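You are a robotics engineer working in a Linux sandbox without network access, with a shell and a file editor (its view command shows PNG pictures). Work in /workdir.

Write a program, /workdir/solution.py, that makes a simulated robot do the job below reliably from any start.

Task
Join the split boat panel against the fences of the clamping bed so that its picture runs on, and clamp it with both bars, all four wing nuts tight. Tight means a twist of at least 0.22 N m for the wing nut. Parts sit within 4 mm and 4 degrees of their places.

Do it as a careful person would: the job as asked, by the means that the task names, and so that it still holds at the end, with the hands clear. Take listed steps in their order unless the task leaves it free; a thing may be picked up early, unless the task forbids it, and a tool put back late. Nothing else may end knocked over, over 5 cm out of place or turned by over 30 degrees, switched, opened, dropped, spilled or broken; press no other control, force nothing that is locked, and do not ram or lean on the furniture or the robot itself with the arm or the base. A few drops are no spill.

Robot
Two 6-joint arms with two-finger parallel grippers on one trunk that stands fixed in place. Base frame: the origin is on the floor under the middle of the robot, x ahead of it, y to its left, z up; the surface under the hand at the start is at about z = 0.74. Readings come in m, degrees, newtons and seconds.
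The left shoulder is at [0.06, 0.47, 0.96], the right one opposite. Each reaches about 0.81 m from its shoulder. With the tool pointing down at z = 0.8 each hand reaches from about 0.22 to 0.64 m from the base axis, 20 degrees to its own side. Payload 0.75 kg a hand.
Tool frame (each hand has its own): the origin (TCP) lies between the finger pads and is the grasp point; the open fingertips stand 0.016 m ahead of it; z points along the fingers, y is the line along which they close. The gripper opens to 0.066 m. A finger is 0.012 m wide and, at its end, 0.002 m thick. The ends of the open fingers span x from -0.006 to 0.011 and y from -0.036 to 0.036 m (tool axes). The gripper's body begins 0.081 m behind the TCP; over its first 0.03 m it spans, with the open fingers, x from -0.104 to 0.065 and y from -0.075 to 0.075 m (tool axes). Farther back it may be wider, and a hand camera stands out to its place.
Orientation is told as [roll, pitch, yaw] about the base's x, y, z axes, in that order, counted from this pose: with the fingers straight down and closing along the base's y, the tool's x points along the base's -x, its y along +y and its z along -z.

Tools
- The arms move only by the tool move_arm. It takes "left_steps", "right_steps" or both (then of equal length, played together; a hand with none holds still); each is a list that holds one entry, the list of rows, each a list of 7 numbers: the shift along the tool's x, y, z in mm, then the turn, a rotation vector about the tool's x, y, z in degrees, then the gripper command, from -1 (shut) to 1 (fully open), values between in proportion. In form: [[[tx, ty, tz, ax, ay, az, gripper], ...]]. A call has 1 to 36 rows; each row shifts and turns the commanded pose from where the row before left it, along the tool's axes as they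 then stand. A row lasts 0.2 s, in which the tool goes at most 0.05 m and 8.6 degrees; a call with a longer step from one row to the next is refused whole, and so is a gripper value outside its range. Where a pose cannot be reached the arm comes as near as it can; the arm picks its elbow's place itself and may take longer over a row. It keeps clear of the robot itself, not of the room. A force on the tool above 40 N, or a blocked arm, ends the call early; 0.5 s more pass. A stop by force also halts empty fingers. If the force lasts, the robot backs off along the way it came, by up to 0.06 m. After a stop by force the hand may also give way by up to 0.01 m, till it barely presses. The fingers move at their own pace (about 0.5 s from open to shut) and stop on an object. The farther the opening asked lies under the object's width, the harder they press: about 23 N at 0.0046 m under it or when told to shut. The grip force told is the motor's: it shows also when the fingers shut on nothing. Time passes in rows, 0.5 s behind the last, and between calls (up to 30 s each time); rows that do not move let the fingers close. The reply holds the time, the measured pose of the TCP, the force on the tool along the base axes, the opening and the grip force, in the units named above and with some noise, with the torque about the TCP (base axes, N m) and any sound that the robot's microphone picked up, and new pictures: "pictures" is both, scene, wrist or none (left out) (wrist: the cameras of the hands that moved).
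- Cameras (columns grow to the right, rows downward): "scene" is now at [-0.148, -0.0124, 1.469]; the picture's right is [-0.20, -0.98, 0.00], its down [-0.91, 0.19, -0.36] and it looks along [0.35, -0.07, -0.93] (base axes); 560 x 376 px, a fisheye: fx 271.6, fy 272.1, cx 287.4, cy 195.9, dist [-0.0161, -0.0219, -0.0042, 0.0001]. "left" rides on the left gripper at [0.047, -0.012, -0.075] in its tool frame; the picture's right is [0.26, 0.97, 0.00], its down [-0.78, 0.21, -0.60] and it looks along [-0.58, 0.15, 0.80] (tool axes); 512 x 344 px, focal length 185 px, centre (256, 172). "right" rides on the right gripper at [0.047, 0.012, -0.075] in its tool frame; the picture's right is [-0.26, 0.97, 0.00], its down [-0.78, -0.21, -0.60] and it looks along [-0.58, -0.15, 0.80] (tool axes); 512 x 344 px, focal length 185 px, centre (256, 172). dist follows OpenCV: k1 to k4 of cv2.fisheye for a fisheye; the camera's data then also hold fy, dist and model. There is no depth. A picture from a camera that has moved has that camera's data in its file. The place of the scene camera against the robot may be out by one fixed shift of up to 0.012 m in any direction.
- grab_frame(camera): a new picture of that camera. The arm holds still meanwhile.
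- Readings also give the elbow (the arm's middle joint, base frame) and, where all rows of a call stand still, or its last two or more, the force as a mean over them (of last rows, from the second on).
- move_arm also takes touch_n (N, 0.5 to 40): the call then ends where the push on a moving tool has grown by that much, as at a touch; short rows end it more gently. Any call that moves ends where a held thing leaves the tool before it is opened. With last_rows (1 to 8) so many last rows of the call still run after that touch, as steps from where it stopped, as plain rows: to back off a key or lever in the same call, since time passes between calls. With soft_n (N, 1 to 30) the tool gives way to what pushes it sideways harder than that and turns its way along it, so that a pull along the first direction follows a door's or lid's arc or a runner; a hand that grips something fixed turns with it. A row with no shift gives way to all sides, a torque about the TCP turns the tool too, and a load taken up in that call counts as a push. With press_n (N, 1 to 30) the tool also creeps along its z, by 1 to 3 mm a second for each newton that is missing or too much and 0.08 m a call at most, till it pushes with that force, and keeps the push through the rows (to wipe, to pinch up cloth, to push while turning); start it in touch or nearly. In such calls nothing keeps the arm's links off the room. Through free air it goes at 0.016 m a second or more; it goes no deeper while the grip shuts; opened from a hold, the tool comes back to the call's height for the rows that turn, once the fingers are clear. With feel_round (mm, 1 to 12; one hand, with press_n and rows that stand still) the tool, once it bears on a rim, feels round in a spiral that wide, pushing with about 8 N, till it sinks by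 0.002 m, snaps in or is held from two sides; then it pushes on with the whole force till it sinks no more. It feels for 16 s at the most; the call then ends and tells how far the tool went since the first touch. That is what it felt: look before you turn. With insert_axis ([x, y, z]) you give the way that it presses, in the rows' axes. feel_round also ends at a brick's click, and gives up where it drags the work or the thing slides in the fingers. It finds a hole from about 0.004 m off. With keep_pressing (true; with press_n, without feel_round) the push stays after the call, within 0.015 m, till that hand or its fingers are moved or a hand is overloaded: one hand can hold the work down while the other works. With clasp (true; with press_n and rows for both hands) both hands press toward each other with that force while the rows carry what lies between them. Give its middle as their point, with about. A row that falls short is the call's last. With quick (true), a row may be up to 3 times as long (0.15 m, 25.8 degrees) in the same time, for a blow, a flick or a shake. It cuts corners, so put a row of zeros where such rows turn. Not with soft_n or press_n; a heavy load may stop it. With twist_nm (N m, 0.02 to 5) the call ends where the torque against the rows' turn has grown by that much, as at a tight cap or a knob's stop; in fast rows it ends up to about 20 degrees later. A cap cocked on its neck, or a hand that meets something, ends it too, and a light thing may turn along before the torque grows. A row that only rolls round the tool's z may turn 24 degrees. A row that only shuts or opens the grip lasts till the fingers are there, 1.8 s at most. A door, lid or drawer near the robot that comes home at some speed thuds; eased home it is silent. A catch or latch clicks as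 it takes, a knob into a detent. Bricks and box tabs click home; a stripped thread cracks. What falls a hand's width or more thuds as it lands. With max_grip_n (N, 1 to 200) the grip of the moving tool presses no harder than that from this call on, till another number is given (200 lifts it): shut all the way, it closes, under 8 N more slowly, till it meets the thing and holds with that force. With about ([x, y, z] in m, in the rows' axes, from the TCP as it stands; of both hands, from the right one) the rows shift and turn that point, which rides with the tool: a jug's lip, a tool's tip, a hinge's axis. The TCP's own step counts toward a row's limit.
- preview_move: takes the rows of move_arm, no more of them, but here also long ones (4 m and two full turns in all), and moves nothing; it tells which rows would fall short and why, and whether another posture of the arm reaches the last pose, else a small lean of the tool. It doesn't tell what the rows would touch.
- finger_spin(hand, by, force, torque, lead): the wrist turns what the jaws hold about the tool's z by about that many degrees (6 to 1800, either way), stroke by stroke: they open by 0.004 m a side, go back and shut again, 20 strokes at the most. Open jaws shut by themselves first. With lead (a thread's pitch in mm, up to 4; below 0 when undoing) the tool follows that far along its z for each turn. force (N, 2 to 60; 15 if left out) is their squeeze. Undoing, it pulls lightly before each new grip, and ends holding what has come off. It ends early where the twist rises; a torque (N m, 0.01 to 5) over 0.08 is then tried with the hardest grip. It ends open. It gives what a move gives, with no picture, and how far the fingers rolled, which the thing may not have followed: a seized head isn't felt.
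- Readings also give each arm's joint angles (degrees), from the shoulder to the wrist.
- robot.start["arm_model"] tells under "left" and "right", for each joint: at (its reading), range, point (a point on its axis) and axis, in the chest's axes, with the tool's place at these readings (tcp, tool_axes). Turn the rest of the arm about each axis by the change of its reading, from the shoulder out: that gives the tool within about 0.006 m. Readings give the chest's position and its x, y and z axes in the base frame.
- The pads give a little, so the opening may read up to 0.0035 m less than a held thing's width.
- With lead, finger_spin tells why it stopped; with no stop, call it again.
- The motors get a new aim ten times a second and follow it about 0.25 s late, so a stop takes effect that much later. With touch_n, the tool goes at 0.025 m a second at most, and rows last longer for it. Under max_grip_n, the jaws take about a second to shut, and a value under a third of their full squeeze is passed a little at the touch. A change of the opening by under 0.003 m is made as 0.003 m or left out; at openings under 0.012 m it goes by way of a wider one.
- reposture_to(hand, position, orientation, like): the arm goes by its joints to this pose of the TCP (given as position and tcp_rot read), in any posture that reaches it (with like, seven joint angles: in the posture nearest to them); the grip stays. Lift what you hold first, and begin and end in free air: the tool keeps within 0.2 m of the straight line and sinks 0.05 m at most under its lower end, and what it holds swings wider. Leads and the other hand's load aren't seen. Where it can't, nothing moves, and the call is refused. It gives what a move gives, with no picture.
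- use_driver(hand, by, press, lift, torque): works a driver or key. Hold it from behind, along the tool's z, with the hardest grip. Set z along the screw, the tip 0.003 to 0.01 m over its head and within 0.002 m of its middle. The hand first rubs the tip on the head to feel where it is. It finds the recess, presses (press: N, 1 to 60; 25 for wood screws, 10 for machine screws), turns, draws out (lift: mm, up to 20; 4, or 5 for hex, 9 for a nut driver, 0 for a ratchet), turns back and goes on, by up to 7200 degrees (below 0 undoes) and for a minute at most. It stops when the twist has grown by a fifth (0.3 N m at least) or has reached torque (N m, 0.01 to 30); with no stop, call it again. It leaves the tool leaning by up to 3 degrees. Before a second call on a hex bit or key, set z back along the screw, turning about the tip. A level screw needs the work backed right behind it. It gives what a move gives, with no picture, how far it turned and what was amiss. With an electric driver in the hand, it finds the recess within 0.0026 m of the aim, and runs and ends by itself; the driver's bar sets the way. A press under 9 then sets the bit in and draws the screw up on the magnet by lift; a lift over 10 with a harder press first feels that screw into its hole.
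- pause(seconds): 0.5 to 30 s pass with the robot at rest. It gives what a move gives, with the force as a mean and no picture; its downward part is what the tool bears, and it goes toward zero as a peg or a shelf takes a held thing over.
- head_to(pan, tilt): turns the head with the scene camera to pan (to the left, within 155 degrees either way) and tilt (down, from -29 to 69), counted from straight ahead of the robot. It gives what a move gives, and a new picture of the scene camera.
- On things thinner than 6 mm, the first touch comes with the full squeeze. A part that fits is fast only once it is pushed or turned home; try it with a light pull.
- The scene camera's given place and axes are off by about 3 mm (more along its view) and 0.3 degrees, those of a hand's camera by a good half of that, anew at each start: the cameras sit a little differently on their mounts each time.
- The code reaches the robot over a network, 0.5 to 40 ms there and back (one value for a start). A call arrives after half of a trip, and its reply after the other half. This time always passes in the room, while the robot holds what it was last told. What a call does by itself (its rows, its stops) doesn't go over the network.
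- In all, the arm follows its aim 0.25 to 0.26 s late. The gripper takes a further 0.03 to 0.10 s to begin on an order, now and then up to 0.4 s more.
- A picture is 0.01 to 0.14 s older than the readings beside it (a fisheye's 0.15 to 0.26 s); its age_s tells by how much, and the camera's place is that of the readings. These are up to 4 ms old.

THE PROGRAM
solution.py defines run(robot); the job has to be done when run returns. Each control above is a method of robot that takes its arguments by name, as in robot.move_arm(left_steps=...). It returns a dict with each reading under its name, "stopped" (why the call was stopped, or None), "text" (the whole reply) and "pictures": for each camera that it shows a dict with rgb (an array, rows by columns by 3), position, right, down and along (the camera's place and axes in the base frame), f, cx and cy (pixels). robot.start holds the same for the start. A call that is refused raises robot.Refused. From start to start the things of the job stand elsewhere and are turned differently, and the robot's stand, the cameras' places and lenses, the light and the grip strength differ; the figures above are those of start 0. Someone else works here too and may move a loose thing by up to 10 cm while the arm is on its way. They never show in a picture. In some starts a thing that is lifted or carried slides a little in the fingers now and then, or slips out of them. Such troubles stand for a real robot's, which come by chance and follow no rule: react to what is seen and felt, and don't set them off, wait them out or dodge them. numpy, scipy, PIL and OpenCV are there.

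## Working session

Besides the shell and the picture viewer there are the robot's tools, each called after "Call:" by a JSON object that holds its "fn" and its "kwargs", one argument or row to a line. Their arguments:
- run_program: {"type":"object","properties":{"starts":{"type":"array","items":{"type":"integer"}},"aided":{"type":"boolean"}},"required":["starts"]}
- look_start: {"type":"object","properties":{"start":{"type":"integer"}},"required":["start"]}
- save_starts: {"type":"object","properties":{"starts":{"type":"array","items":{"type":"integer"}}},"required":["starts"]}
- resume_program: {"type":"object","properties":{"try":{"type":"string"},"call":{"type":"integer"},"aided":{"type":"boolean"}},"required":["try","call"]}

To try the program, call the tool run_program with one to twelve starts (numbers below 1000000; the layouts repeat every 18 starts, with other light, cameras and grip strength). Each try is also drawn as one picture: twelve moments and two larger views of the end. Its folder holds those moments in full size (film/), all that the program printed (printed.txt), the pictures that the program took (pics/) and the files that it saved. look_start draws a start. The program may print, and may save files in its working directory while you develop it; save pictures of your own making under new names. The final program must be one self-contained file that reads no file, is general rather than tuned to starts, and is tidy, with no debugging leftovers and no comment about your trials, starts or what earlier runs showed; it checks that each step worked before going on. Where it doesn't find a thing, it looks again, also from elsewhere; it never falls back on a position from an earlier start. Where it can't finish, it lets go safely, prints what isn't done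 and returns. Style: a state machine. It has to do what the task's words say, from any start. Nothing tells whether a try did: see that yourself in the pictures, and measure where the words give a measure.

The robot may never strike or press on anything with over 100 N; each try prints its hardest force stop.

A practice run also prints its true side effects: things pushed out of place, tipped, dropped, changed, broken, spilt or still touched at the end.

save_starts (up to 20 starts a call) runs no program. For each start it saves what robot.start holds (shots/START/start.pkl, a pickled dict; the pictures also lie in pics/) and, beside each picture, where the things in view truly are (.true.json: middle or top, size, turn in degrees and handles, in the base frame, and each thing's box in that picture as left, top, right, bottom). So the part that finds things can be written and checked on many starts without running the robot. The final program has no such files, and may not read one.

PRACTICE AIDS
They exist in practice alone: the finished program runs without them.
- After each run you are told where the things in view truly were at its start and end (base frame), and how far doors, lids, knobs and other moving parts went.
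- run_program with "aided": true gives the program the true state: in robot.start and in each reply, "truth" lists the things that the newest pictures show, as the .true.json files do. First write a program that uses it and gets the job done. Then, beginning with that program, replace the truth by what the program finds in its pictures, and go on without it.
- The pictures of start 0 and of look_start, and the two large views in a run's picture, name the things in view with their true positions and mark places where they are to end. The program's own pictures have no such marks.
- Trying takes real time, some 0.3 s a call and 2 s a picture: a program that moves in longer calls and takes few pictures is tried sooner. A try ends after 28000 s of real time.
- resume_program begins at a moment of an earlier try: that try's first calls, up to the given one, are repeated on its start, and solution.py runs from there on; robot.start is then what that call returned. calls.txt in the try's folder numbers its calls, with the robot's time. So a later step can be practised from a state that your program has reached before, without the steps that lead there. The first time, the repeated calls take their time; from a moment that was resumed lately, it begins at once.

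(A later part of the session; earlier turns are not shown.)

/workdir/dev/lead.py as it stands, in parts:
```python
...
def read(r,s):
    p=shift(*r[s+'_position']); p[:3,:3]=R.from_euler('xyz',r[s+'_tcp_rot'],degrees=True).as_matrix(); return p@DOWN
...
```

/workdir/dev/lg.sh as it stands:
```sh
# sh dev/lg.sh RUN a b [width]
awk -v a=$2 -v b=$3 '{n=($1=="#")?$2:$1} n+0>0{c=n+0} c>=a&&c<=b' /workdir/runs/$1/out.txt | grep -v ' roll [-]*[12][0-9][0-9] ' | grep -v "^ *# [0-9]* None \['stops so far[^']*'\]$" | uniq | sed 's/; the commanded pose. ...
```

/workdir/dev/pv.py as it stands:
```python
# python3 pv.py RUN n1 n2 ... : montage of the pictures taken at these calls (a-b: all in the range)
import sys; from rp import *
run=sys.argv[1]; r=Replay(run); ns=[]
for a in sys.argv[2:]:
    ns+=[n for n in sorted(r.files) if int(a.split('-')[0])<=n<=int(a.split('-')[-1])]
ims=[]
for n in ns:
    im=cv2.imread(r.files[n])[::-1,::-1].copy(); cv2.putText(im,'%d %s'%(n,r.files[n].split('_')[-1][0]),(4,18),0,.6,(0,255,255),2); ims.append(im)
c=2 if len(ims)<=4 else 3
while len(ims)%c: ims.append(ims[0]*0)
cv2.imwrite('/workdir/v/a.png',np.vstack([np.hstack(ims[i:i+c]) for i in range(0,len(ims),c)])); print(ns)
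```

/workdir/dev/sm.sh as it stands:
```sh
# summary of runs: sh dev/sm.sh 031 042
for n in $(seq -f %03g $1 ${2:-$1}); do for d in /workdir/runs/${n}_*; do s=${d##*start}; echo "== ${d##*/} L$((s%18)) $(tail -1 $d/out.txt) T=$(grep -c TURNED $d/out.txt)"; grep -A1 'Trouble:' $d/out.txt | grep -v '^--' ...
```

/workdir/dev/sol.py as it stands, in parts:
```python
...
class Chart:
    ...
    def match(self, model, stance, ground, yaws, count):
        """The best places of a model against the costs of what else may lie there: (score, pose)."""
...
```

```bash
cd /workdir; sh dev/sm.sh 46
```

```text
== 046_start102 L12 real 1864 cpu 176 T=10
   206 381 Trouble: the clamping bar is not where it was.
   223 427 Trouble: the clamping bar is not where it was.
   703 1242 Trouble: the bed is not where it should be.
   731 1300 Trouble: the bed is not where it should be.
The panel is joined and clamped.
1036  1818 END
== 046_start105 L15 real 573 cpu 97 T=0
   236 391 Trouble: the clamping bar is not in the fingers as it should be.
   298 517 Trouble: there is no room to take the clamping bar that way.
   304 522 Trouble: there is no room to take the clamping bar that way.
   310 528 Trouble: there is no room to take the clamping bar that way.
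   316 533 Trouble: there is no room to take the clamping bar that way.
   322 539 Trouble: there is no room to take the clamping bar that way.
   328 544 Trouble: there is no room to take the clamping bar that way.
   334 550 Trouble: there is no room to take the clamping bar that way.
   340 555 Trouble: there is no room to take the clamping bar that way.
RuntimeError: dev cap
== 046_start93 L3 real 1703 cpu 174 T=10
   205 387 Trouble: the clamping bar is not where it was.
   228 459 Trouble: the left arm was stopped: stopped in row 3 (left hand): the held thing left the tool; the commanded pose is now the measured one.
   467 848 Trouble: the wing nut is stuck.
   547 998 Trouble: the right arm was held up on its way.
The panel is joined and clamped.
 965  1740 END
== 046_start94 L4 real 1425 cpu 131 T=10
   95 192 Trouble: the left arm was held up on its way.
   213 409 Trouble: no clear way for the left arm.
The panel is joined and clamped.
 822  1464 END
== 046_start95 L5 real 1421 cpu 113 T=10
   78 145 Trouble: the right arm cannot go that way.
The panel is joined and clamped.
 867  1438 END
== 046_start96 L6 real 1479 cpu 181 T=5
   148 276 Trouble: the right arm was held up on its way.
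   312 545 Trouble: the clamping bar is stuck.
   313 547 Trouble: the right arm was held up on its way.
   453 736 Trouble: the bed is not where it should be.
   815 1381 Trouble: the left arm was stopped: stopped in row 3 (left hand): the force on the tool passed its limit at 44 N (the readings are from aft
   831 1418 Trouble: the left arm was stopped: stopped in row 3 (left hand): the force on the tool passed its limit at 44 N (the readings are from aft
   846 1452 Trouble: the left arm was stopped: stopped in row 3 (left hand): the force on the tool passed its limit at 40 N (the readings are from aft
   861 1484 Trouble: the left arm was stopped: stopped in row 3 (left hand): the force on the tool passed its limit at 44 N (the readings are from aft
   876 1518 Trouble: the left arm was stopped: stopped in row 3 (left hand): the force on the tool passed its limit at 40 N (the readings are from aft
RuntimeError: dev cap
```

```bash
cd /workdir; sh dev/lg.sh 046_start105 195 312 170 | grep -v 'settle\|register\|aimed\| roll '
```

```text
 200 346 grip change [ 5.37 0. 8.1 -0.28 21.06 -0.02] s0.23 n47 w 25.2 (-57.9,-8.6,83.2|90.0/21.9) TRUE (-155,231,10|91/0) (-57,-83,92|-90/1)
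 207 356 grip change [-5.69 -0.27 -3.59 0.25 -3.6 0.3 ] s0.26 n71 w 25.2 (-56.3,5.3,91.7|89.9/3.6) TRUE (-155,231,10|91/0) (-55,-77,85|-90/8)
 212 362 dip from [-52.24 2.03 77.63] asked 63.0 got [-55.27 -0.54 62.53] F [-7.2 -5.6 1.1] w 25.2
 216 367 dip from [-55.48 -0.71 60.58] asked 60.0 got [-55.29 -0.25 58.55] F [-3. -2. 2.8] w 25.2
 218 367 grip change [-10.89 -0.11 0.44 0.01 4.71 -0.08] s0.19 n55 w 25.2 (-55.1,9.4,71.5|90.4/3.9) TRUE (-155,231,10|91/0) (-53,-83,78|-89/3)
 222 374 dip from [-56.88 8.01 58.91] asked 60.0 got [-56.28 7.68 58.98] F [ 5.1 4. -5.1] w 25.2
 224 374 grip change [-0.43 0.08 -0.31 -0.37 29.08 -0.51] s0.21 n74 w 25.2 (-56.4,5.1,63.8|91.7/33.3) TRUE (-155,231,10|91/0) (-54,-84,77|-89/5)
 228 382 dip from [-56.89 0.62 56.26] asked 60.0 got [-56.98 0.23 56.39] F [ 1.5 0.9 -6.2] w 25.2
 230 382 grip change [ 0.17 0.57 0.1 -0.56 15.01 0.18] s0.64 n27 w 25.2 (-57.6,3.1,62.7|93.3/48.3) TRUE (-155,231,10|91/0) (-55,-83,78|-89/5)
 231 388 guide asked (-55.0,0.0,91.0|90.0/0.0) got (-61.9,6.7,90.7|90.5/2.0) F [-1.4 4.7 3.7] tw -0.45
Trouble: the clamping bar is not in the fingers as it should be.
 236 391 recover s0.16 n26
 237 393 dip from [-55.98 -9.55 87.83] asked 79.8 got [-56.67 -11.96 78.99] F [-4. 4. 4.4] w 27.1
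 237 393 let go (-57.1,-0.1,76.7|90.2/1.0)
 243 404 bench moved (-1.0,0.1,0.2|-0.0/0.1) s0.58 n219 now [ 469.56 -145.75] [0.474, -0.144, 0.786]
 249 414 fits (-65.9,-92.4,48.1|73.5/16.7) s0.78 w1.10 (-83.3,-151.0,30.6|73.5/16.7) s0.57 w0.55
 249 414 identify cla(-65.9,-92.4,48.1|73.5/16.7)
 251 418 track sun piece (0.2,64.0,30.0|0.8/0.0) s0.65 n59 TRUE (0,60,30|-90/0)
 251 418 track red sail piece (-0.0,22.5,30.0|-0.7/0.0) s0.64 n159 TRUE (1,23,30|-90/0)
 251 418 track white sail piece (-0.3,-20.2,30.0|0.3/0.0) s0.64 n139 TRUE (0,-20,30|-90/0)
 251 418 track sprig piece (0.3,-60.5,30.0|0.1/0.0) s0.69 n157 TRUE (1,-59,30|-90/0)
 251 418 plan clamping bar (-65.9,-92.4,48.1|73.5/16.7) 4.3 r w26 7>9 (-55.0,0.0,79.0|90.0/0.0)
 251 418 plan clamping bar (-151.8,230.8,7.0|90.6/2.3) 6.5 r w26 7>10 (-55.0,0.0,79.0|-90.0/0.0)
 255 435 fits (-70.1,-105.6,44.2|73.4/16.1) s0.52 w0.75 (-55.0,-47.3,49.9|72.3/92.5) s0.29 w0.54
 255 435 identify cla(-70.1,-105.6,44.2|73.4/16.1)
 255 435 plan clamping bar (-70.1,-105.6,44.2|73.4/16.1) 4.6 r w26 6>9 (-55.0,0.0,79.0|90.0/0.0)
 255 435 plan clamping bar (-151.8,230.8,7.0|90.6/2.3) 5.3 r w26 7>10 (-55.0,0.0,79.0|-90.0/0.0)
 260 455 fits (-152.0,232.9,10.6|91.1/0.3) s0.88 w1.26 (-153.1,291.9,11.2|91.1/0.2) s0.66 w0.83
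 260 455 identify cla(-152.0,232.9,10.6|91.1/0.3)
 260 455 plan clamping bar (-70.1,-105.6,44.2|73.4/16.1) 4.6 r w26 6>9 (-55.0,0.0,79.0|90.0/0.0)
 260 455 plan clamping bar (-152.0,232.9,10.6|91.1/0.3) 5.3 r w26 10>10 (-55.0,0.0,79.0|-90.0/0.0)
 263 472 track clamping bar (-154.0,231.7,11.4|91.0/0.9) s0.76 n231 TRUE (-155,231,10|91/0) (-66,-93,47|-107/17)
 270 485 grip change [-1.93 0.01 0.73 -0.14 -0.31 0.23] s0.36 n62 w 25.2 (-58.3,4.5,94.3|-90.0/1.4) TRUE (-58,0,98|-90/1) (-66,-93,47|-108/16)
 277 492 grip change [ 4.53 -0.01 -0.9 0.17 -0.46 0.51] s0.39 n62 w 25.2 (-57.2,-1.5,87.3|-90.3/0.9) TRUE (-57,-2,90|-90/1) (-68,-96,46|-118/17)
 282 499 dip from [-53.75 1.67 74.73] asked 63.0 got [-55.86 -1.04 63.95] F [-1.1 -1.8 2.5] w 25.2
 286 503 dip from [-56.29 -1.49 62.01] asked 60.0 got [-56.72 -1.78 59.87] F [-7.4 -7.2 0.6] w 25.2
 288 503 grip change [-0.22 -0.08 0.15 -0.16 -0.75 0.15] s0.51 n144 w 25.2 (-56.7,-1.3,69.9|-90.0/0.7) TRUE (-56,-1,72|-90/0) (-69,-95,49|-123/3)
 289 505 guide asked (-55.0,0.0,50.0|-90.0/0.0) got (-54.9,0.4,60.5|-90.3/0.4) F [-10.8 -11.2 12.7] tw 0.05
 290 507 dip from [-54.88 0.43 50.46] asked 38.0 got [-54.43 0.44 50.28] F [-12.5 -12.6 16.3] w 25.2
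 290 507 let go (-54.5,0.4,60.3|-90.3/0.4)
 296 515 track sun piece (0.2,64.1,30.0|0.2/0.0) s0.63 n107 TRUE (0,61,30|-90/0)
 296 515 track red sail piece (0.3,22.0,30.0|-0.5/0.0) s0.54 n142 TRUE (0,24,30|-90/0)
 296 515 track white sail piece (0.0,-20.4,30.0|0.5/0.0) s0.51 n124 TRUE (0,-19,30|-90/0)
 296 515 track sprig piece (1.2,-59.9,30.0|0.9/0.0) s0.71 n36 TRUE (1,-58,30|-90/0)
 298 517 track clamping bar (-57.3,-0.2,52.9|-90.8/1.0) s0.80 n94 TRUE (-56,1,65|-90/9) (-69,-94,50|-123/0)
Trouble: there is no room to take the clamping bar that way.
 298 517 recover s0.80 n94
 300 519 bench moved (-0.3,0.5,0.1|0.2/0.3) s0.77 n266 now [ 469.69 -146.06] [0.474, -0.145, 0.786]
 302 520 track sun piece (0.2,64.1,30.0|0.2/0.0) s0.60 n112 TRUE (0,61,30|-90/0)
 302 520 track red sail piece (0.3,22.0,30.0|-0.5/0.0) s0.54 n143 TRUE (0,24,30|-90/0)
 302 520 track white sail piece (0.1,-20.5,30.0|0.6/0.0) s0.50 n126 TRUE (0,-19,30|-90/0)
 302 520 track sprig piece (1.4,-59.8,30.0|1.2/0.0) s0.71 n29 TRUE (1,-58,30|-90/0)
 304 522 track clamping bar (-57.2,-0.5,54.5|-90.6/1.6) s0.76 n90 TRUE (-56,1,65|-90/9) (-69,-94,50|-123/0)
Trouble: there is no room to take the clamping bar that way.
 304 522 recover s0.76 n90
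 306 524 bench moved (-0.2,0.1,0.1|0.0/0.3) s0.78 n269 now [ 469.51 -146.1 ] [0.474, -0.145, 0.786]
 308 526 track sun piece (0.2,64.1,30.0|0.3/0.0) s0.59 n107 TRUE (0,61,30|-90/0)
 308 526 track red sail piece (0.3,22.3,30.0|-0.9/0.0) s0.54 n142 TRUE (0,24,30|-90/0)
 308 526 track white sail piece (0.0,-20.1,30.0|0.3/0.0) s0.53 n134 TRUE (0,-19,30|-90/0)
 308 526 track sprig piece (1.4,-59.9,30.0|1.4/0.0) s0.77 n36 TRUE (1,-58,30|-90/0)
 310 528 track clamping bar (-57.1,-0.7,56.9|-90.6/2.5) s0.79 n96 TRUE (-56,1,65|-90/9) (-69,-94,50|-123/0)
Trouble: there is no room to take the clamping bar that way.
 310 528 recover s0.79 n96
 312 530 bench moved (0.2,-0.3,0.2|-0.0/0.3) s0.78 n269 now [ 469.82 -146.43] [0.474, -0.145, 0.786]
```

```bash
cd /workdir; cat src/60_plan.py
```

```text
# ------------------------------------------------------------------------------------ planning

APPROACH = 50 * MM       # how far back along the fingers the hand comes in from
HOVER = 30 * MM          # how far over its place a load is measured
FITS = np.array([(20, 1.5, 0), (13, 1.5, 0), (7, 1.5, 0.7), (7, 0, 4), (7, -2.5, 8)]) * (MM, MM, 1)     # play, room, cost
NUT_SKEWS = [turn(0, a * DEG) @ turn(1, b * DEG) for a in (0, 25, -25) for b in (0, 18, -18)]
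LONG_SKEWS = turn(0, np.array([0, 12, -12, 22, -22]) * DEG)


@dataclass
class Hold:
    """A way to hold a thing: the tool's pose in its frame.  Only a firm hold takes it to its place."""
    pose: np.ndarray
    width: float
    cost: float
    firm: bool
    skew: np.ndarray = field(default_factory=ORIGIN.copy)

    @property
    def onset(self):
        """The tool's pose before the fingers close.  A thing that is taken askew turns in them."""
        pad = carry(self.pose, PAD)
        return shift(*pad) @ self.skew @ shift(*-pad) @ self.pose


@dataclass
class Transfer:
    """One pick and place.  The thing is let go at `release`; on a relay it comes to lie at `rest`."""
    arm: Arm
    hold: Hold
    release: np.ndarray
    rest: np.ndarray


@functools.cache
def holds_of(model):
    def about(place, width, most, cost=0.0, firm=True, back=0):
        return [Hold(place @ turn(1, np.pi - lean * DEG) @ turn(2, flip) @ shift(*-PAD - back * MM * Z), width, cost, firm)
                for lean in range(-most, most + 1, 10) for flip in (0, np.pi)]

    if model is NUT:
        by_boss = about(ORIGIN, 18.6 * MM, 60)
        for hold in by_boss:
            hold.pose[2, 3] += 2.8 * MM - carry(hold.pose, FINGERS[1].corners)[:, 2].min()
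        by_wing_tips = about(level(0, 0, 18 * MM, np.pi / 2), 42 * MM, 140, firm=False)
        by_faces = [about(shift(z=5.5 * MM) @ turn(0, -np.pi / 2), 11 * MM, 50, 0.5 + 0.1 * back, False, back)
                    for back in (1, 4.5)]
        return sum(by_faces, by_boss + by_wing_tips)
    holds = []
    for roll in (0, np.pi / 2) if model is BAR else (0,):
        x, y, z = carry(turn(0, roll), model.corners).T
        ends = [x.min(), x.max()]
        left, right = ([side(y[x * end > 0]) for end in ends] for side in (np.max, np.min))
        middles = np.add(left, right) / 2
        for along in np.array([0, -15, 15, -30, 30, -45, 45]) * MM:
            place = level(along, np.interp(along, ends, middles), z.max() - 8 * MM, np.diff(middles)[0] / np.ptp(x))
            holds += about(turn(0, -roll) @ place, np.interp(along, ends, np.subtract(left, right)), 60,
                           (along / (30 * MM)) ** 2, firm=not roll)
    return holds


def relays(thing, others):
    """Free flat places for a thing to wait at: (release pose, resting pose, cost)."""
    model = thing.model
    if model is NUT:
        xs, ys, step = (-150, -80, 0), (-330, -260, -195, -60, 0, 60, 195, 260, 330), 30
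        half, rim, ways = np.array([24, 24]) * MM, 10 * MM, [(tilt, 0) for tilt in (0, -12, 12, -24, 24)] + [(90, 90)]
    else:
        xs, ys, step = (-150, -110, -70, -35, 0), (-300, -240, *range(-200, 201, 25), 240, 300), 15
        half, rim, ways = model.high[:2], 9 * MM, [(0, 0)]
        if model is BAR and abs(thing.pose[2, 2]) < 0.7:
            ways += [(36, 0), (144, 0)]
    x, y, yaw = every(xs, ys, range(0, 360, step))
    places = level(x * MM, y * MM, 0, yaw * DEG)
    chart = Chart([], ORIGIN, SEARCHED, 3 * MM)
    relief = from_above(others, chart.spots)[0]

    def heights(reach):
        grid = every(*(np.linspace(-r, r, 2 + int(r / (2 * MM))) for r in reach)).T
        cells = (places[:, None, :2, 3] + grid @ places[:, :2, :2].transpose(0, 2, 1) + SEARCHED) / chart.cell
        return relief[tuple(np.moveaxis(cells.round().astype(int), -1, 0))]

    tops = heights(half + rim).max(1)
    free = (heights(np.minimum(half * 0.6, 14 * MM)).min(1) > tops - 1.5 * MM) & (tops > -1 * MM) & (tops < 45 * MM)
    overhang = np.mean(heights(half) < tops[:, None] - 1.5 * MM, 1)
    found = []
    for place, top, loose in zip(places[free], tops[free], overhang[free]):
        cost = np.linalg.norm(place[:2, 3] - thing.pose[:2, 3]) + 10 * top + 2 * loose
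        for tilts in np.array(ways) * DEG:
            poses = [place @ shift(z=top - carry(stance, model.corners)[:, 2].min()) @ stance for stance in turn(0, tilts)]
            found.append((*poses, cost + 4 * np.sin(tilts[0] - tilts[1]) ** 2))
    return found


class Planner(Lookout):
    """Chooses arms, holds and relays that bring a thing to its place."""

    def play_room(self, arm, thing, pose, hold):
        """How much wider than a thing the fingers can open around it, and the cost of so tight a fit.

        The fingertips may graze what the thing rests on.  Without room for the hand the cost is infinite.
        """
        tool, scenery = pose @ hold.onset, self.scenery(thing)
        way_in = [arm.joints(tool @ shift(z=-back)) for back in (0, APPROACH / 3, APPROACH)]
        way_up = [arm.joints(shift(z=height) @ tool) for height in (HOVER / 2, HOVER)]
        if any(q is None for q in way_in + way_up):
            return 0, np.inf
        sunk = np.clip(-clearance(carry(pose, thing.model.corners), scenery), 0, 4 * MM)
        scenery = [(model, shift(z=-sunk - 1.5 * MM) @ place) for model, place in scenery]
        if clearance(carry(tool, PALM.skin), scenery) > 4 * MM:
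            for extra, needed, cost in FITS:
                opening = min(hold.width + extra, FULL_OPENING)
                if all(arm.room(q, scenery + [(thing.model, pose)], opening) > needed for q in way_in) \
                        and all(arm.room(q, scenery, hold.width) > needed for q in way_up):
                    return extra, cost
        return 0, np.inf

    def strains(self, thing, poses):
        """How awkward each hold is for each arm, with a thing at each of these poses."""
        tools = np.array([hold.pose for hold in holds_of(thing.model)])
        table = np.zeros((2, len(poses), len(tools)), np.float32)
        for first in range(0, len(poses), 40):
            part = np.array(poses[first:first + 40])[:, None]
            tool = part @ tools
            bottom, hand_bottom = ((pose[..., 2, :3] @ model.corners.T).min(-1) + pose[..., 2, 3]
                                   for pose, model in ((part, thing.model), (tool, PALM)))
            possible = (hand_bottom > bottom + 4 * MM) & (tool[..., 2, 2] < -np.cos(62 * DEG))
            for arm, rows in zip(self.arms, table[:, first:first + 40]):
                sight = tool[possible][:, 2, :3] @ unit(arm.camera[:3, 3] - PAD)
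                rows[:], rows[possible] = np.inf, arm.strain(tool[possible]) + 0.8 * (1 - sight)
        return table

    def onsets(self, thing):
        """For each arm and hold, the cost of taking a thing as it lies, and the hold with the skew that it needs."""
        holds = holds_of(thing.model)
        costs, skewed = np.full((2, len(holds)), np.inf), {}
        for skew in NUT_SKEWS if thing.model is NUT else LONG_SKEWS:
            strains = self.strains(thing, [thing.pose @ skew])[:, 0] + apart(skew, ORIGIN)[1] / (7 * DEG)
            for a, h in np.argwhere(strains < costs):
                hold = replace(holds[h], skew=skew)
                cost = strains[a, h] + self.play_room(self.arms[a], thing, thing.pose, hold)[1]
                if cost < costs[a, h]:
                    costs[a, h], skewed[a, h] = cost, hold
            if costs.min() < 5:
                break
        return costs, skewed

    def plan(self, thing, goals):
        """The cost and the transfers of the easiest way to one of the goals.

        A goal is a list of poses through which the thing is led in one hold, and a cost.
        After repeated troubles with a thing, chance has a say, so that other holds are tried.
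        """
        holds = holds_of(thing.model)
        releases, rests, costs = zip(*((way[0], None, cost) for way, cost in goals), *relays(thing, self.placed(thing)))
        starts = (thing.pose, *rests[len(goals):])
        put = self.strains(thing, releases)
        worst = np.max([self.strains(thing, poses) for poses in zip(*(way for way, _ in goals))], 0)
        put[:, :len(goals)] += np.where([hold.firm for hold in holds], 0.5 * worst, np.inf)
        put += np.float32(costs)[:, None]
        get = self.strains(thing, starts)
        get[:, 0], skewed = self.onsets(thing)
        get += np.float32([4 + hold.cost for hold in holds])
        get += np.clip(thing.troubles - 1, 0, 3) * np.random.default_rng(thing.troubles).random(get[:, :1].shape)

        @functools.cache
        def roomy(taking, a, k, h):
            table, poses = (get, starts) if taking else (put, releases)
            if self.play_room(self.arms[a], thing, poses[k], holds[h])[1] > 1:
                table[a, k, h] = np.inf
            return np.isfinite(table[a, k, h])

        for _ in range(600):
            ahead = np.where(np.arange(len(releases)) < len(goals), 0, np.inf).astype(np.float32)
            for _ in range(4):
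                onward = put + ahead[:, None]
                totals = get + onward.min(1)[:, None]
                ahead[len(goals):] = totals.min((0, 2))[1:]
            if not np.isfinite(totals[:, 0].min()):
                break
            steps, start = [], 0
            while len(steps) < 4:
                a, h = np.unravel_index(totals[:, start].argmin(), totals[:, start].shape)
                k = onward[a, :, h].argmin()
                if not (start == 0 or roomy(True, a, start, h)) & roomy(False, a, k, h):
                    break
                steps.append(Transfer(self.arms[a], holds[h] if start else skewed[a, h], releases[k], rests[k]))
                if k < len(goals):
                    return totals[:, 0].min(), steps
                start = k - len(goals) + 1
        return np.inf, []
```

```bash
cd /workdir; sh dev/lg.sh 046_start105 178 200 190 | grep -v 'register\|aimed\| roll '; cd dev; python3 pv.py 046_start105 184-207
```

```text
 179 305 settle [ 0.08 0.28 -1.42] 0.1
 180 307 settle [-0.31 -1.14 -0.34] 0.3
 184 311 by right lean 0
 187 314 track sun piece (0.8,64.8,30.0|0.1/0.0) s0.58 n109 TRUE (0,61,30|-90/0)
 187 314 track red sail piece (0.2,22.6,30.0|0.0/0.0) s0.57 n127 TRUE (0,23,30|-90/0)
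 187 314 track white sail piece (0.1,-20.0,30.0|0.6/0.0) s0.68 n128 TRUE (0,-20,30|-90/0)
 187 314 track sprig piece (1.1,-60.5,30.0|0.4/0.0) s0.73 n164 TRUE (0,-59,30|-90/0)
 187 314 plan clamping bar (-156.4,-159.8,9.8|90.0/2.1) 4.2 r w26 2>0 (-55.0,0.0,79.0|90.0/0.0)
 187 314 plan clamping bar (-151.8,230.8,7.0|90.6/2.3) 4.6 r w26 7>10 (-55.0,0.0,79.0|-90.0/0.0)
 191 325 fits (-156.9,-160.7,10.9|90.1/0.5) s0.88 w1.23 (-160.6,-160.4,19.3|89.7/91.2) s0.51 w0.69
 191 325 identify cla(-156.9,-160.7,10.9|90.1/0.5)
 191 325 plan clamping bar (-156.9,-160.7,10.9|90.1/0.5) 4.2 r w26 0>0 (-55.0,0.0,79.0|90.0/0.0)
 191 325 plan clamping bar (-151.8,230.8,7.0|90.6/2.3) 4.6 r w26 7>10 (-55.0,0.0,79.0|-90.0/0.0)
 191 325 plan clamping bar (-156.9,-160.7,10.9|90.1/0.5) 4.2 r w26 0>0 (-55.0,0.0,79.0|90.0/0.0)
 193 338 track clamping bar (-149.8,-160.5,11.0|90.2/0.4) s0.63 n189 TRUE (-155,231,10|91/0) (-149,-240,10|-90/0)
 194 339 settle [ 0.08 -0.22 1.14] 0.4
 196 341 settle [-1. 0.7 -0. ] 0.2
 200 346 grip change [ 5.37 0. 8.1 -0.28 21.06 -0.02] s0.23 n47 w 25.2 (-57.9,-8.6,83.2|90.0/21.9) TRUE (-155,231,10|91/0) (-57,-83,92|-90/1)
[187, 189, 191, 193, 200, 203, 206, 207]
```

View /workdir/v/a.png

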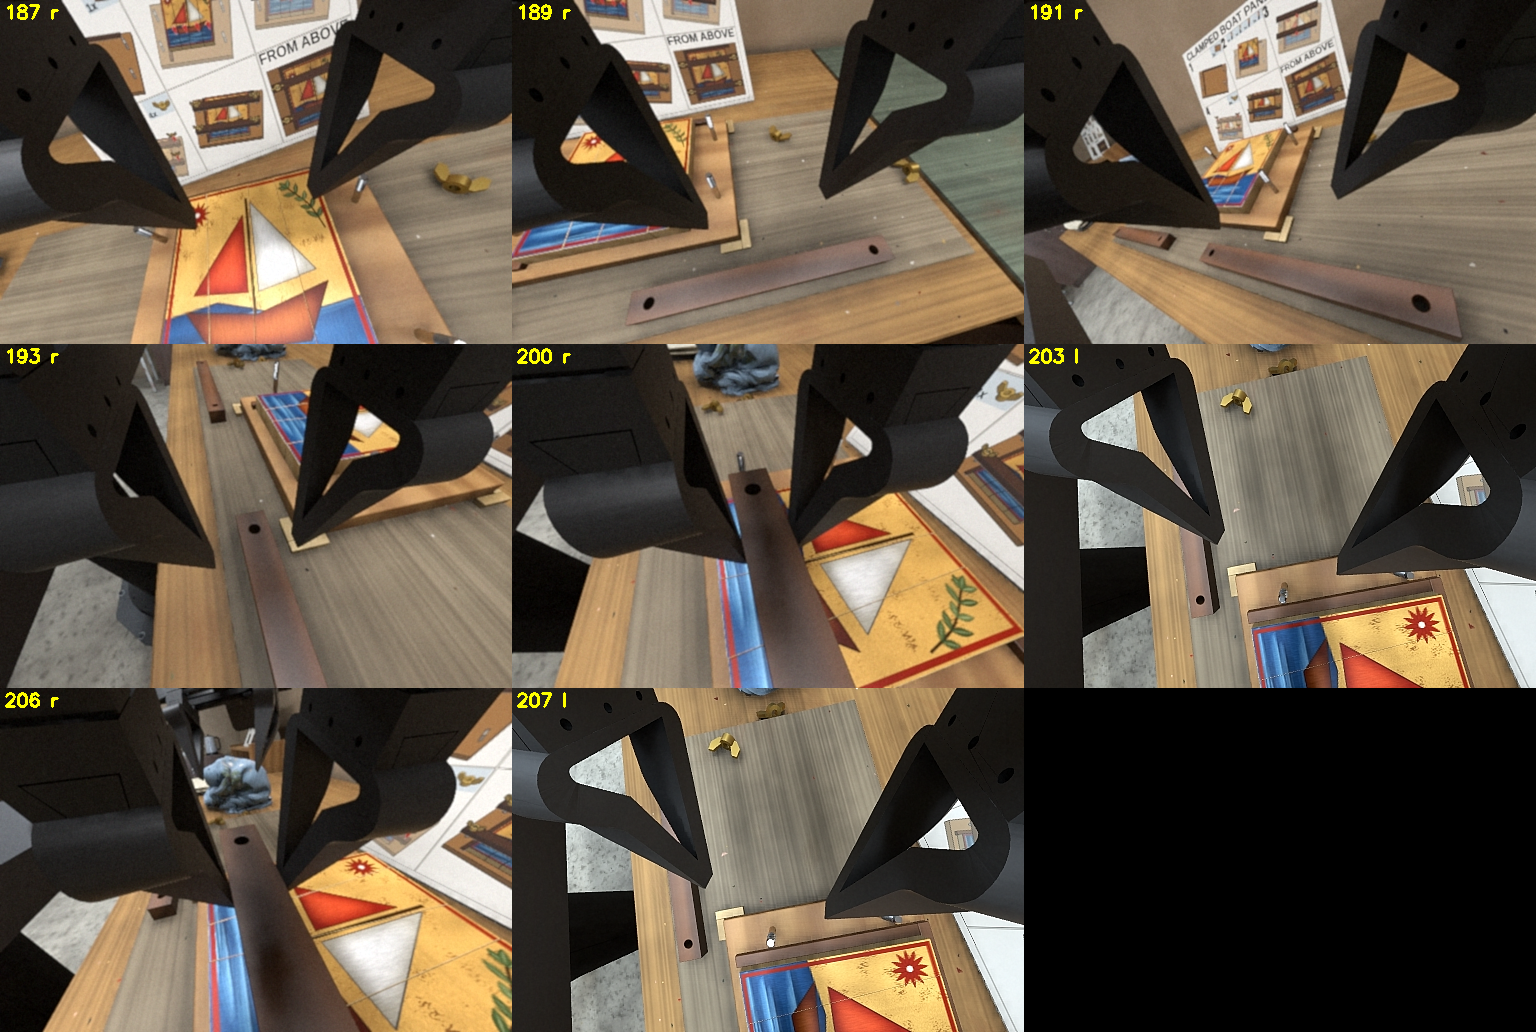

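```bash
cd /workdir; sh dev/lg.sh 046_start96 140 150 190 | grep -v 'register\|aimed\| roll '; echo ...; sh dev/lg.sh 046_start96 296 322 190 | grep -v 'register\|aimed\| roll '; echo ...; sh dev/lg.sh 046_start96 440 460 190 | grep -v 'aimed\| roll '; echo ...;  sh dev/lg.sh 046_start96 770 835 190 | grep -v 'register\|aimed\| roll '
```

```text
 140 264 track sun piece (0.4,64.5,30.0|0.1/0.0) s0.79 n170 TRUE (0,61,30|-90/0)
 140 264 track red sail piece (0.1,22.5,30.0|-0.4/0.0) s0.67 n160 TRUE (0,23,30|-90/0)
 140 264 plan white sail piece (4.5,-205.0,10.4|0.0/0.1) 5.1 r w40 10>10 (-4.8,-33.4,30.0|0.0/0.0)
 142 268 track white sail piece (2.8,-205.7,9.0|-0.2/0.5) s0.78 n279 TRUE (4,-206,10|-90/0)
 143 270 settle [-0.05 -0.04 0.35] 0.2
 145 272 settle [-0.29 -0.46 -0.75] 0.1
 # 148 stopped in row 5 (right hand): the held thing left the tool
Trouble: the right arm was held up on its way.
 148 276 recover s0.78 n279
...
 297 526 dip from [53.72 0.11 64.29] asked 60.0 got [53.4 0.11 64.05] F [-18.7 -10.9 3.5] w 25.2
 299 526 grip change [ 0.43 0.29 0.17 -0.33 -1.73 0.22] s0.38 n178 w 25.2 (53.1,0.8,73.4|-90.7/4.1) TRUE (-54,-1,50|-90/0) (52,-1,73|89/3)
 303 534 dip from [52.88 0.96 59.39] asked 60.0 got [51.31 0.6 59.16] F [24.2 14.4 -5.2] w 25.2
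 305 534 grip change [ 8.99 0.81 4.71 -0.13 -2.69 0.63] s0.39 n182 w 25.2 (52.4,11.7,70.6|-91.2/6.6) TRUE (-55,-1,50|-90/0) (50,0,69|88/6)
 309 543 dip from [52.46 9.37 62.27] asked 60.0 got [52.13 9.26 60.5 ] F [-9.3 -5.3 1.7] w 25.3
 311 543 grip change [-7.75 -0.94 -4.82 -0.35 -0.95 0.65] s0.50 n177 w 25.3 (52.5,2.4,68.5|-91.4/7.8) TRUE (-54,-1,50|-90/0) (52,1,68|88/7)
 # 312 stopped in row 6 (right hand): the force on the tool passed its limit at 40 N (the readings are from after the stop)
Trouble: the clamping bar is stuck.
 312 545 recover s0.50 n177
 # 313 stopped in row 4 (right hand): the force on the tool passed its limit at 40 N (the readings are from after the stop)
Trouble: the right arm was held up on its way.
 313 547 recover s0.50 n177
 314 549 dip from [ 38.52 -32.02 60.33] asked 90.9 got [ 39.29 -31.07 60.64] F [ 25.7 7.5 -14.1] w 25.6
 314 549 let go (39.7,-12.7,57.1|-91.0/5.6)
...
 440 722 settle [ 4.08 -3.74 2.37] 1.0
 441 722 register [ 0.73 3.91 0.5 0.4 0.12 -0.03] s0.34 n106
 442 722 register [ 0.41 4.39 -0.89 -0. 0.12 0.14] s0.45 n231
 442 722 grip change [-11.34 -0.29 -3.85 0.1 -6.61 -1.19] s0.38 n172 w 25.2 (58.4,-18.8,91.1|90.4/6.8) TRUE (-55,-3,50|-87/0) (54,7,93|93/9)
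 447 732 dip from [54.9 8.93 86.14] asked 63.0 got [51.01 5.49 64.17] F [ -8.3 -12.1 3. ] w 25.2
 451 736 dip from [52.22 5.49 62.46] asked 60.0 got [50.51 5.23 58.52] F [-13.2 -14.9 1.4] w 25.2
 452 736 register [-5.83 -0.3 -0.51 -0.07 0.59 0.53] s0.26 n71
Trouble: the bed is not where it should be.
 453 736 recover s0.10 n55
 455 743 settle [ 0.77 1.49 -1.31] 0.3
 456 744 settle [-0.22 1.06 0.6 ] 0.4
 457 745 let go (-34.6,-198.7,9.1|-179.8/0.3)
...
 772 1296 wings (-54.9,115.2,63.2|66.0/0.2) s0.88 lean 0 left TRUE (-63,111,74|-111/0) (144,-450,0|-147/0) (61,410,-1|-23/85) (-47,-118,72|-89/0)
 774 1298 settle [-0.55 0.53 0.48] 0.1
 775 1300 settle [-0.54 -0.64 0.68] 0.3
 # 783 stopped in row 20 (left hand): the torque grew by the amount asked
 786 1328 TURNED (-55, 115) 11
 789 1336 wings (-54.1,-114.9,65.0|87.0/1.7) s0.87 lean 0 right TRUE (-62,112,72|147/0) (144,-450,0|-147/0) (61,410,-2|-23/85) (-48,-118,72|-89/0)
 791 1340 settle [0.52 0.83 1.09] 0.2
 792 1342 settle [-0.38 -0.45 -0.79] 0.2
 # 794 stopped in row 10 (right hand): the torque grew by the amount asked
 799 1350 TURNED (-55, -115) 12
 802 1356 wings (-54.3,114.5,65.0|143.1/0.4) s0.86 lean 0 left TRUE (-62,112,72|147/0) (144,-450,0|-147/0) (61,410,-2|-23/85) (-48,-118,72|-94/0)
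 804 1362 settle [-0.68 0.88 -1.74] 0.4
 805 1363 settle [ 0.71 -0.17 1.83] 0.4
 # 807 stopped in row 10 (left hand): the torque grew by the amount asked
 810 1370 TURNED (-55, 115) 11
 810 1370 plan wing nut (92.8,414.5,-1.1|-27.8/84.5) 19.6 l w42 34>35 (0.0,330.0,3.8|-150.0/24.0) ; l w18 0>0 (55.0,115.0,69.0|150.0/0.0)
 812 1377 track wing nut (92.9,415.2,-0.8|-27.1/85.2) s0.87 n122 TRUE (-62,112,72|147/0) (144,-450,0|-147/0) (61,410,-2|-23/85) (-48,-118,72|-94/0)
 813 1378 settle [-0.22 0.14 0.11] 0.3
 # 815 stopped in row 3 (left hand): the force on the tool passed its limit at 44 N (the readings are from after the stop)
Trouble: the left arm was stopped: stopped in row 3 (left hand): the force on the tool passed its limit at 44 N (the readings are from after the stop)
 815 1381 recover s0.87 n122
 820 1391 bench moved (1.0,1.6,0.0|-0.2/0.2) s0.63 n212 now [402.92 -25.86] [0.398, -0.028, 0.786]
 826 1405 identify win(91.2,414.5,-1.3|-25.9/85.4)
 826 1405 plan wing nut (91.2,414.5,-1.3|-25.9/85.4) 15.4 l w42 33>35 (0.0,330.0,3.8|-90.0/24.0) ; l w18 0>0 (55.0,115.0,69.0|-30.0/0.0)
 828 1414 track wing nut (90.7,415.1,-1.4|-25.8/85.6) s0.82 n86 TRUE (144,-450,0|-147/0) (62,411,-2|-22/85) (-48,-118,72|-94/0)
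 829 1415 settle [-0.38 -0.66 -1.71] 0.3
 # 831 stopped in row 3 (left hand): the force on the tool passed its limit at 44 N (the readings are from after the stop)
Trouble: the left arm was stopped: stopped in row 3 (left hand): the force on the tool passed its limit at 44 N (the readings are from after the stop)
 831 1418 recover s0.82 n86
 835 1426 bench moved (-0.2,-0.3,0.3|0.0/0.1) s0.63 n213 now [402.73 -26.16] [0.398, -0.028, 0.786]
```

```bash
cd /workdir; sh dev/lg.sh 046_start96 268 297 190 | grep -v 'register\|aimed\| roll \|settle'; grep -n 'bench moved\|hauled' runs/046_start96/out.txt | cut -c1-150; cd dev; python3 pv.py 046_start96 812 822-828
```

```text
 272 484 fits (-156.4,-159.6,10.9|89.9/0.4) s0.86 w1.26 (-156.5,-220.9,11.5|89.8/0.4) s0.58 w0.75
 272 484 identify cla(-156.4,-159.6,10.9|89.9/0.4)
 272 484 plan clamping bar (-156.4,-159.6,10.9|89.9/0.4) 7.3 r w26 40>40 (54.5,-0.0,79.0|-90.0/3.0)
 274 496 track clamping bar (-156.2,-159.1,11.7|89.8/0.8) s0.87 n335 TRUE (-54,-1,50|-90/0) (-156,-161,10|-90/0)
 281 509 grip change [-0.11 0.07 1.35 -0.06 0.95 0.07] s0.47 n94 w 25.2 (48.8,-0.5,93.4|-89.3/2.5) TRUE (-54,-1,50|-90/0) (48,-1,93|91/2)
 288 516 grip change [ 0.58 -0.08 0.41 0.13 -0.99 -0.09] s0.49 n162 w 25.2 (54.3,2.2,85.6|-89.8/3.2) TRUE (-54,-1,50|-90/0) (53,1,85|90/3)
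 293 522 dip from [56.37 0.08 75.36] asked 63.0 got [54.47 -0.1 66.22] F [6.2 3.1 4.6] w 25.2
 297 526 dip from [53.72 0.11 64.29] asked 60.0 got [53.4 0.11 64.05] F [-18.7 -10.9 3.5] w 25.2
61: 151   279   bench moved (-0.1,0.2,-0.2|0.1/0.1) s0.74 n264 now [528.47 -43.11] [0.524, -0.044, 0.786]
243: 354   615   hauled right [ 4.01 -0.39  0.48] lean 10
244: 354   615   bench moved (-115.0,0.2,1.8|0.4/0.9) s0.74 n140 now [409.67 -46.82] [0.518, -0.055, 0.786]
249: 359   621   bench moved (-0.2,-7.0,-0.1|2.2/0.0) s0.50 n198 now [409.56 -53.8 ] [0.404, -0.055, 0.786]
412: 463   754   bench moved (-4.6,26.3,0.1|1.4/0.2) s0.52 n230 now [401.52 -26.61] [0.397, -0.028, 0.786]
961: 820  1391   bench moved (1.0,1.6,0.0|-0.2/0.2) s0.63 n212 now [402.92 -25.86] [0.398, -0.028, 0.786]
979: 835  1426   bench moved (-0.2,-0.3,0.3|0.0/0.1) s0.63 n213 now [402.73 -26.16] [0.398, -0.028, 0.786]
997: 850  1460   bench moved (0.0,0.1,0.4|0.0/0.2) s0.64 n213 now [402.77 -26.02] [0.398, -0.028, 0.786]
1015: 865  1493   bench moved (-0.1,0.2,0.4|0.0/0.2) s0.65 n217 now [402.66 -25.87] [0.398, -0.028, 0.786]
[812, 824, 826, 828]
```

View /workdir/v/a.png

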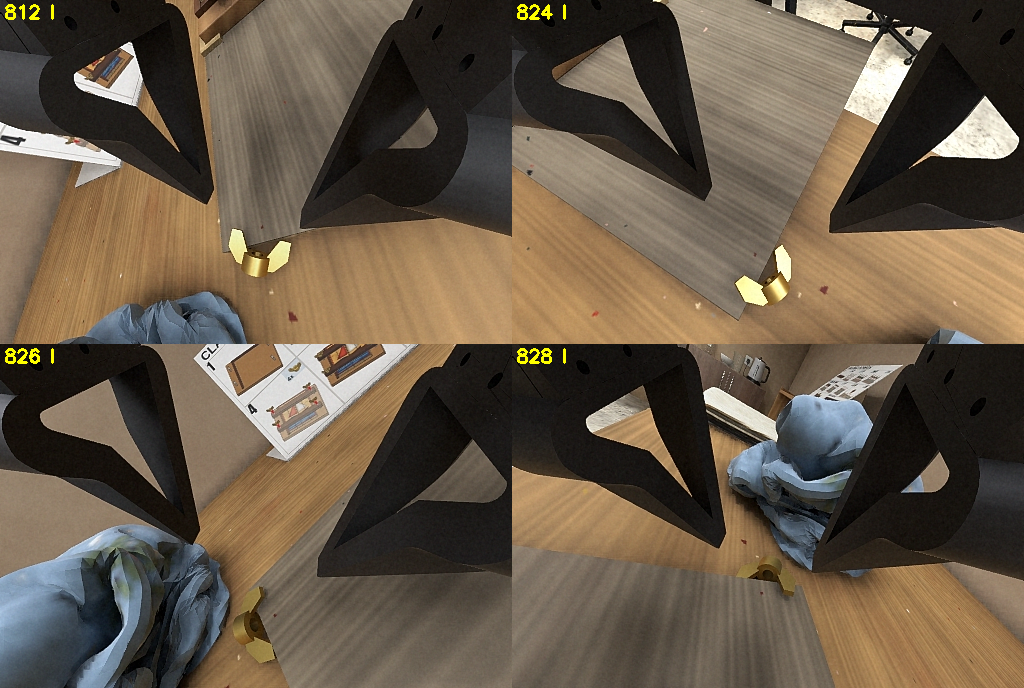

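```bash
cd /workdir; cat > dev/q16.py <<'E'
import re,glob,sys
for f in sorted(glob.glob('/workdir/runs/04[16]_*/out.txt')):
    L=open(f).read().split('\n'); cur=None; out=[]
    for l in L:
        m=re.match(r'\s*(\d+)\s+(\d+) plan clamping bar .*?\) [\d.]+ (\w)( skew)? w26 (\d+)>(\d+) \((-?5\d\.\d),[^;]*$',l)
        if m: plan=(m[3],m[6],m[7])
        m=re.match(r'\s*(\d+)\s+(\d+)\s+grip change .* w (2[45]\.\d) \((\S+),(\S+),(\S+)\|(\S+)/(\S+)\)',l)
        if m:
            if cur is None: cur=[int(m[1]),int(m[2]),[]]
            z=float(m[6]); 
            cur[2].append('H' if z>82 else '%.0f/%.0f'%(z,float(m[8])))
        m=re.match(r'\s*(\d+)\s+(\d+)\s+(let go|recover)',l)
        if m and cur:
            print(f.split('/')[3],cur[0],plan,int(m[2])-cur[1],'s',' '.join(cur[2][1:]),m[3]); cur=None
E
python3 dev/q16.py
```

```text
041_start76 201 ('r', '0', '-55.0') 18 s H 72/0 let go
041_start80 240 ('r', '9', '-55.0') 27 s H 73/0 let go
041_start80 285 ('r', '30', '54.5') 20 s H 63/2 let go
041_start81 254 ('r', '19', '-55.0') 27 s H 67/1 let go
041_start81 300 ('r', '34', '51.9') 26 s H 69/17 let go
041_start82 213 ('l', '29', '-55.0') 21 s H 67/3 let go
041_start82 254 ('r', '40', '54.5') 18 s H 70/4 let go
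041_start84 230 ('r', '0', '-55.0') 20 s H 73/1 let go
041_start84 269 ('r', '20', '55.0') 49 s H 74/3 72/4 70/3 H 72/1 let go
041_start85 242 ('r', '0', '-55.0') 83 s H 72/2 74/2 71/2 H 71/4 67/4 73/5 H 70/2 let go
041_start85 339 ('r', '20', '55.0') 22 s H 70/1 let go
041_start86 227 ('r', '9', '-55.0') 50 s H 70/4 70/4 69/6 H 71/0 let go
041_start86 336 ('r', '20', '55.0') 19 s H 71/2 let go
041_start87 193 ('r', '0', '-55.0') 23 s H 71/0 let go
041_start87 251 ('r', '10', '55.0') 19 s H 71/0 let go
041_start88 300 ('r', '10', '-55.0') 34 s H 81/2 H 70/2 let go
041_start88 369 ('r', '0', '-55.0') 50 s H 71/3 69/4 70/4 H 71/2 let go
041_start88 438 ('r', '9', '55.0') 52 s H 68/5 68/7 64/6 82/1 68/2 let go
041_start89 238 ('r', '0', '-55.0') 19 s H 67/3 let go
041_start89 276 ('r', '19', '55.0') 19 s H 67/3 let go
046_start102 268 ('r', '10', '-55.0') 18 s H 70/1 let go
046_start102 324 ('r', '9', '55.0') 60 s H 72/4 69/5 68/8 82/8 72/4 69/3 let go
046_start105 200 ('r', '0', '-55.0') 45 s H 72/4 64/33 63/48 recover
046_start105 270 ('r', '10', '-55.0') 22 s H 70/1 let go
046_start93 271 ('r', '9', '-55.0') 50 s H 70/4 67/4 69/4 H 70/1 let go
046_start93 361 ('r', '10', '55.0') 21 s H 65/2 let go
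046_start94 247 ('r', '0', '-55.0') 21 s H 69/1 let go
046_start94 289 ('r', '20', '55.0') 19 s H 72/1 let go
046_start95 243 ('r', '0', '-55.0') 21 s H 70/1 let go
046_start95 286 ('r', '20', '54.5') 49 s H 71/3 71/3 76/3 H 74/3 let go
046_start96 240 ('l', '29', '-55.0') 22 s H 71/1 let go
046_start96 281 ('r', '40', '54.5') 36 s H 73/4 71/7 68/8 recover
046_start96 373 ('r', '10', '55.0') 90 s H 79/0 81/2 76/2 H 71/2 65/6 66/5 H recover
046_start96 485 ('r', '9', '55.0') 20 s H 72/2 let go
```

```bash
cd /workdir; sh dev/lg.sh 046_start96 366 442 150 | grep -v 'aimed\| roll ' | sed 's/TRUE ([^)]*)/T/'
```

```text
 367 639 track clamping bar (47.1,17.8,47.9|85.9/4.1) s0.62 n149 T (47,3,50|88/0)
 368 640 settle [2.22 1.1 0.81] 0.4
 369 642 settle [-0.06 0.55 0.04] 0.2
 373 646 register [-0.56 -0.57 0.54 0.06 -0.14 0.23] s0.44 n114
 373 646 grip change [-14.73 -0.43 -6.3 -0.38 1.24 0.38] s0.49 n100 w 25.3 (53.1,-15.2,104.1|89.2/1.4) T (53,-15,103|92/3)
 376 651 settle [ 1.79 -0.58 -0.5 ] 0.5
 377 651 register [ 0.45 -0.01 -0.3 -0. -0.31 0.09] s0.41 n100
 378 651 register [-0.68 -1.56 0.78 0.1 -0.01 0.06] s0.49 n248
 378 651 grip change [-12.87 -0.11 -0.81 0.05 2.2 0.48] s0.26 n82 w 25.3 (56.7,-13.6,82.8|89.8/2.2) T (56,0,84|93/2)
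 383 658 dip from [55.41 0.69 73.53] asked 63.0 got [55.91 1.32 66.54] F [-0.3 -0.9 6. ] w 25.2
 387 663 dip from [56.15 1.97 66.42] asked 60.0 got [56.17 2.04 66.45] F [ -9.7 -11.6 6.4] w 25.2
 388 663 register [-0.03 0.17 -0.3 -0.06 -0.26 -0.27] s0.51 n118
 389 663 register [-0.03 0.17 0.15 -0.03 -0.06 -0.05] s0.54 n274
 389 663 grip change [12.47 0.35 3.07 -0.44 -5.6 -1.11] s0.31 n144 w 25.2 (57.1,14.0,78.9|92.3/0.4) T (55,15,79|95/0)
 390 665 guide asked (55.0,0.0,91.0|90.0/0.0) got (56.1,1.9,90.9|90.3/0.8) F [16.7 18.1 -1.5] tw -0.01
 392 667 settle [ 0.22 0.6 -0.95] 0.3
 393 667 register [-0.34 0.06 0.04 -0.01 -0.26 0.09] s0.52 n110
 394 667 register [-0.19 0.01 0.04 -0.02 -0.04 -0.05] s0.54 n275
 394 667 grip change [-13.51 -0.66 -0.93 -0.19 1.85 0.44] s0.31 n145 w 25.2 (55.1,-12.9,81.2|89.3/2.1) T (54,2,84|92/1)
 399 674 dip from [57.6 -0.25 72.04] asked 63.0 got [56.11 0.15 66.08] F [3. 3.3 5. ] w 25.2
 403 679 dip from [56.21 -0.03 64.67] asked 60.0 got [56.21 -0.03 64.67] F [-5.9 -7. 7.6] w 25.2
 404 679 register [-0.06 0.05 0.17 0.05 -0.1 -0.3 ] s0.51 n134
 405 679 register [ 0.12 0.1 0.1 -0.03 -0.04 0.04] s0.55 n282
 405 679 grip change [ 0.41 0.19 0.12 -0.33 -2.99 -0.17] s0.33 n164 w 25.2 (56.7,-0.3,75.9|91.2/2.0) T (54,14,79|94/0)
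 406 682 guide asked (55.0,0.0,91.0|90.0/0.0) got (55.1,-0.7,89.3|89.9/0.1) F [-1.5 -2. -8.3] tw 0.03
 408 684 settle [-0.45 -0.9 -1.63] 0.2
 409 684 register [-0.01 -0.07 -0.15 0.01 -0.14 -0.05] s0.51 n135
 410 684 register [-0.08 -0.01 0.12 -0.01 -0.04 0. ] s0.54 n275
 410 684 grip change [12.64 0.46 2.23 0.12 -2.27 -0.2 ] s0.35 n164 w 25.2 (55.3,12.0,85.3|90.3/2.4) T (52,13,86|93/2)
 415 691 dip from [54.01 0.41 71.9 ] asked 63.0 got [54.31 0.13 69.69] F [-16.5 -16.1 8.9] w 25.2
 419 695 dip from [54.14 -0.42 62.6 ] asked 60.0 got [54.14 -0.42 62.6 ] F [2.4 2.2 5.9] w 25.2
 420 695 register [-0.3 0.13 0.15 -0.03 -0.21 0.18] s0.53 n105
 421 695 register [ 0.1 -0.15 0.02 -0. -0.07 0.02] s0.53 n281
 421 695 grip change [-6.75 -0.66 -0.83 -0.46 3.77 0.83] s0.38 n181 w 25.2 (53.8,-6.6,70.9|88.9/2.5) T (52,2,73|92/3)
 425 703 dip from [52.16 -6.52 55. ] asked 60.0 got [51.22 -6.47 54.54] F [18. 19.8 -5.7] w 25.3
 426 703 register [ 0.13 -0.13 0.08 -0.05 -0.17 0.12] s0.53 n101
 427 703 register [-0.14 -0.05 -0. 0.01 -0.03 -0. ] s0.53 n287
 427 703 grip change [ 0.72 0.32 0.07 -0.36 -2.55 0.74] s0.46 n217 w 25.3 (51.6,-5.2,65.4|87.9/5.5) T (49,3,67|90/6)
 431 712 dip from [52.63 -7.44 56.92] asked 60.0 got [52.32 -7.45 56.86] F [10.3 11.7 -5.2] w 25.3
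 432 712 register [-0.08 -0.5 -0.14 -0.07 -0.15 0.1 ] s0.54 n101
 433 712 register [ 0.05 -0.69 0.14 0.04 -0.04 0.05] s0.51 n277
 433 712 grip change [-5.09 -0.41 -0.59 -0.3 0.18 0.24] s0.41 n192 w 25.3 (52.2,-11.3,66.5|87.8/5.1) T (50,3,69|91/7)
 434 715 guide asked (55.0,0.0,91.0|90.0/0.0) got (57.3,-9.7,80.1|89.4/1.8) F [19.4 14.9 -4.6] tw -0.03
 440 722 settle [ 4.08 -3.74 2.37] 1.0
 441 722 register [ 0.73 3.91 0.5 0.4 0.12 -0.03] s0.34 n106
 442 722 register [ 0.41 4.39 -0.89 -0. 0.12 0.14] s0.45 n231
 442 722 grip change [-11.34 -0.29 -3.85 0.1 -6.61 -1.19] s0.38 n172 w 25.2 (58.4,-18.8,91.1|90.4/6.8) T (54,7,93|93/9)
```

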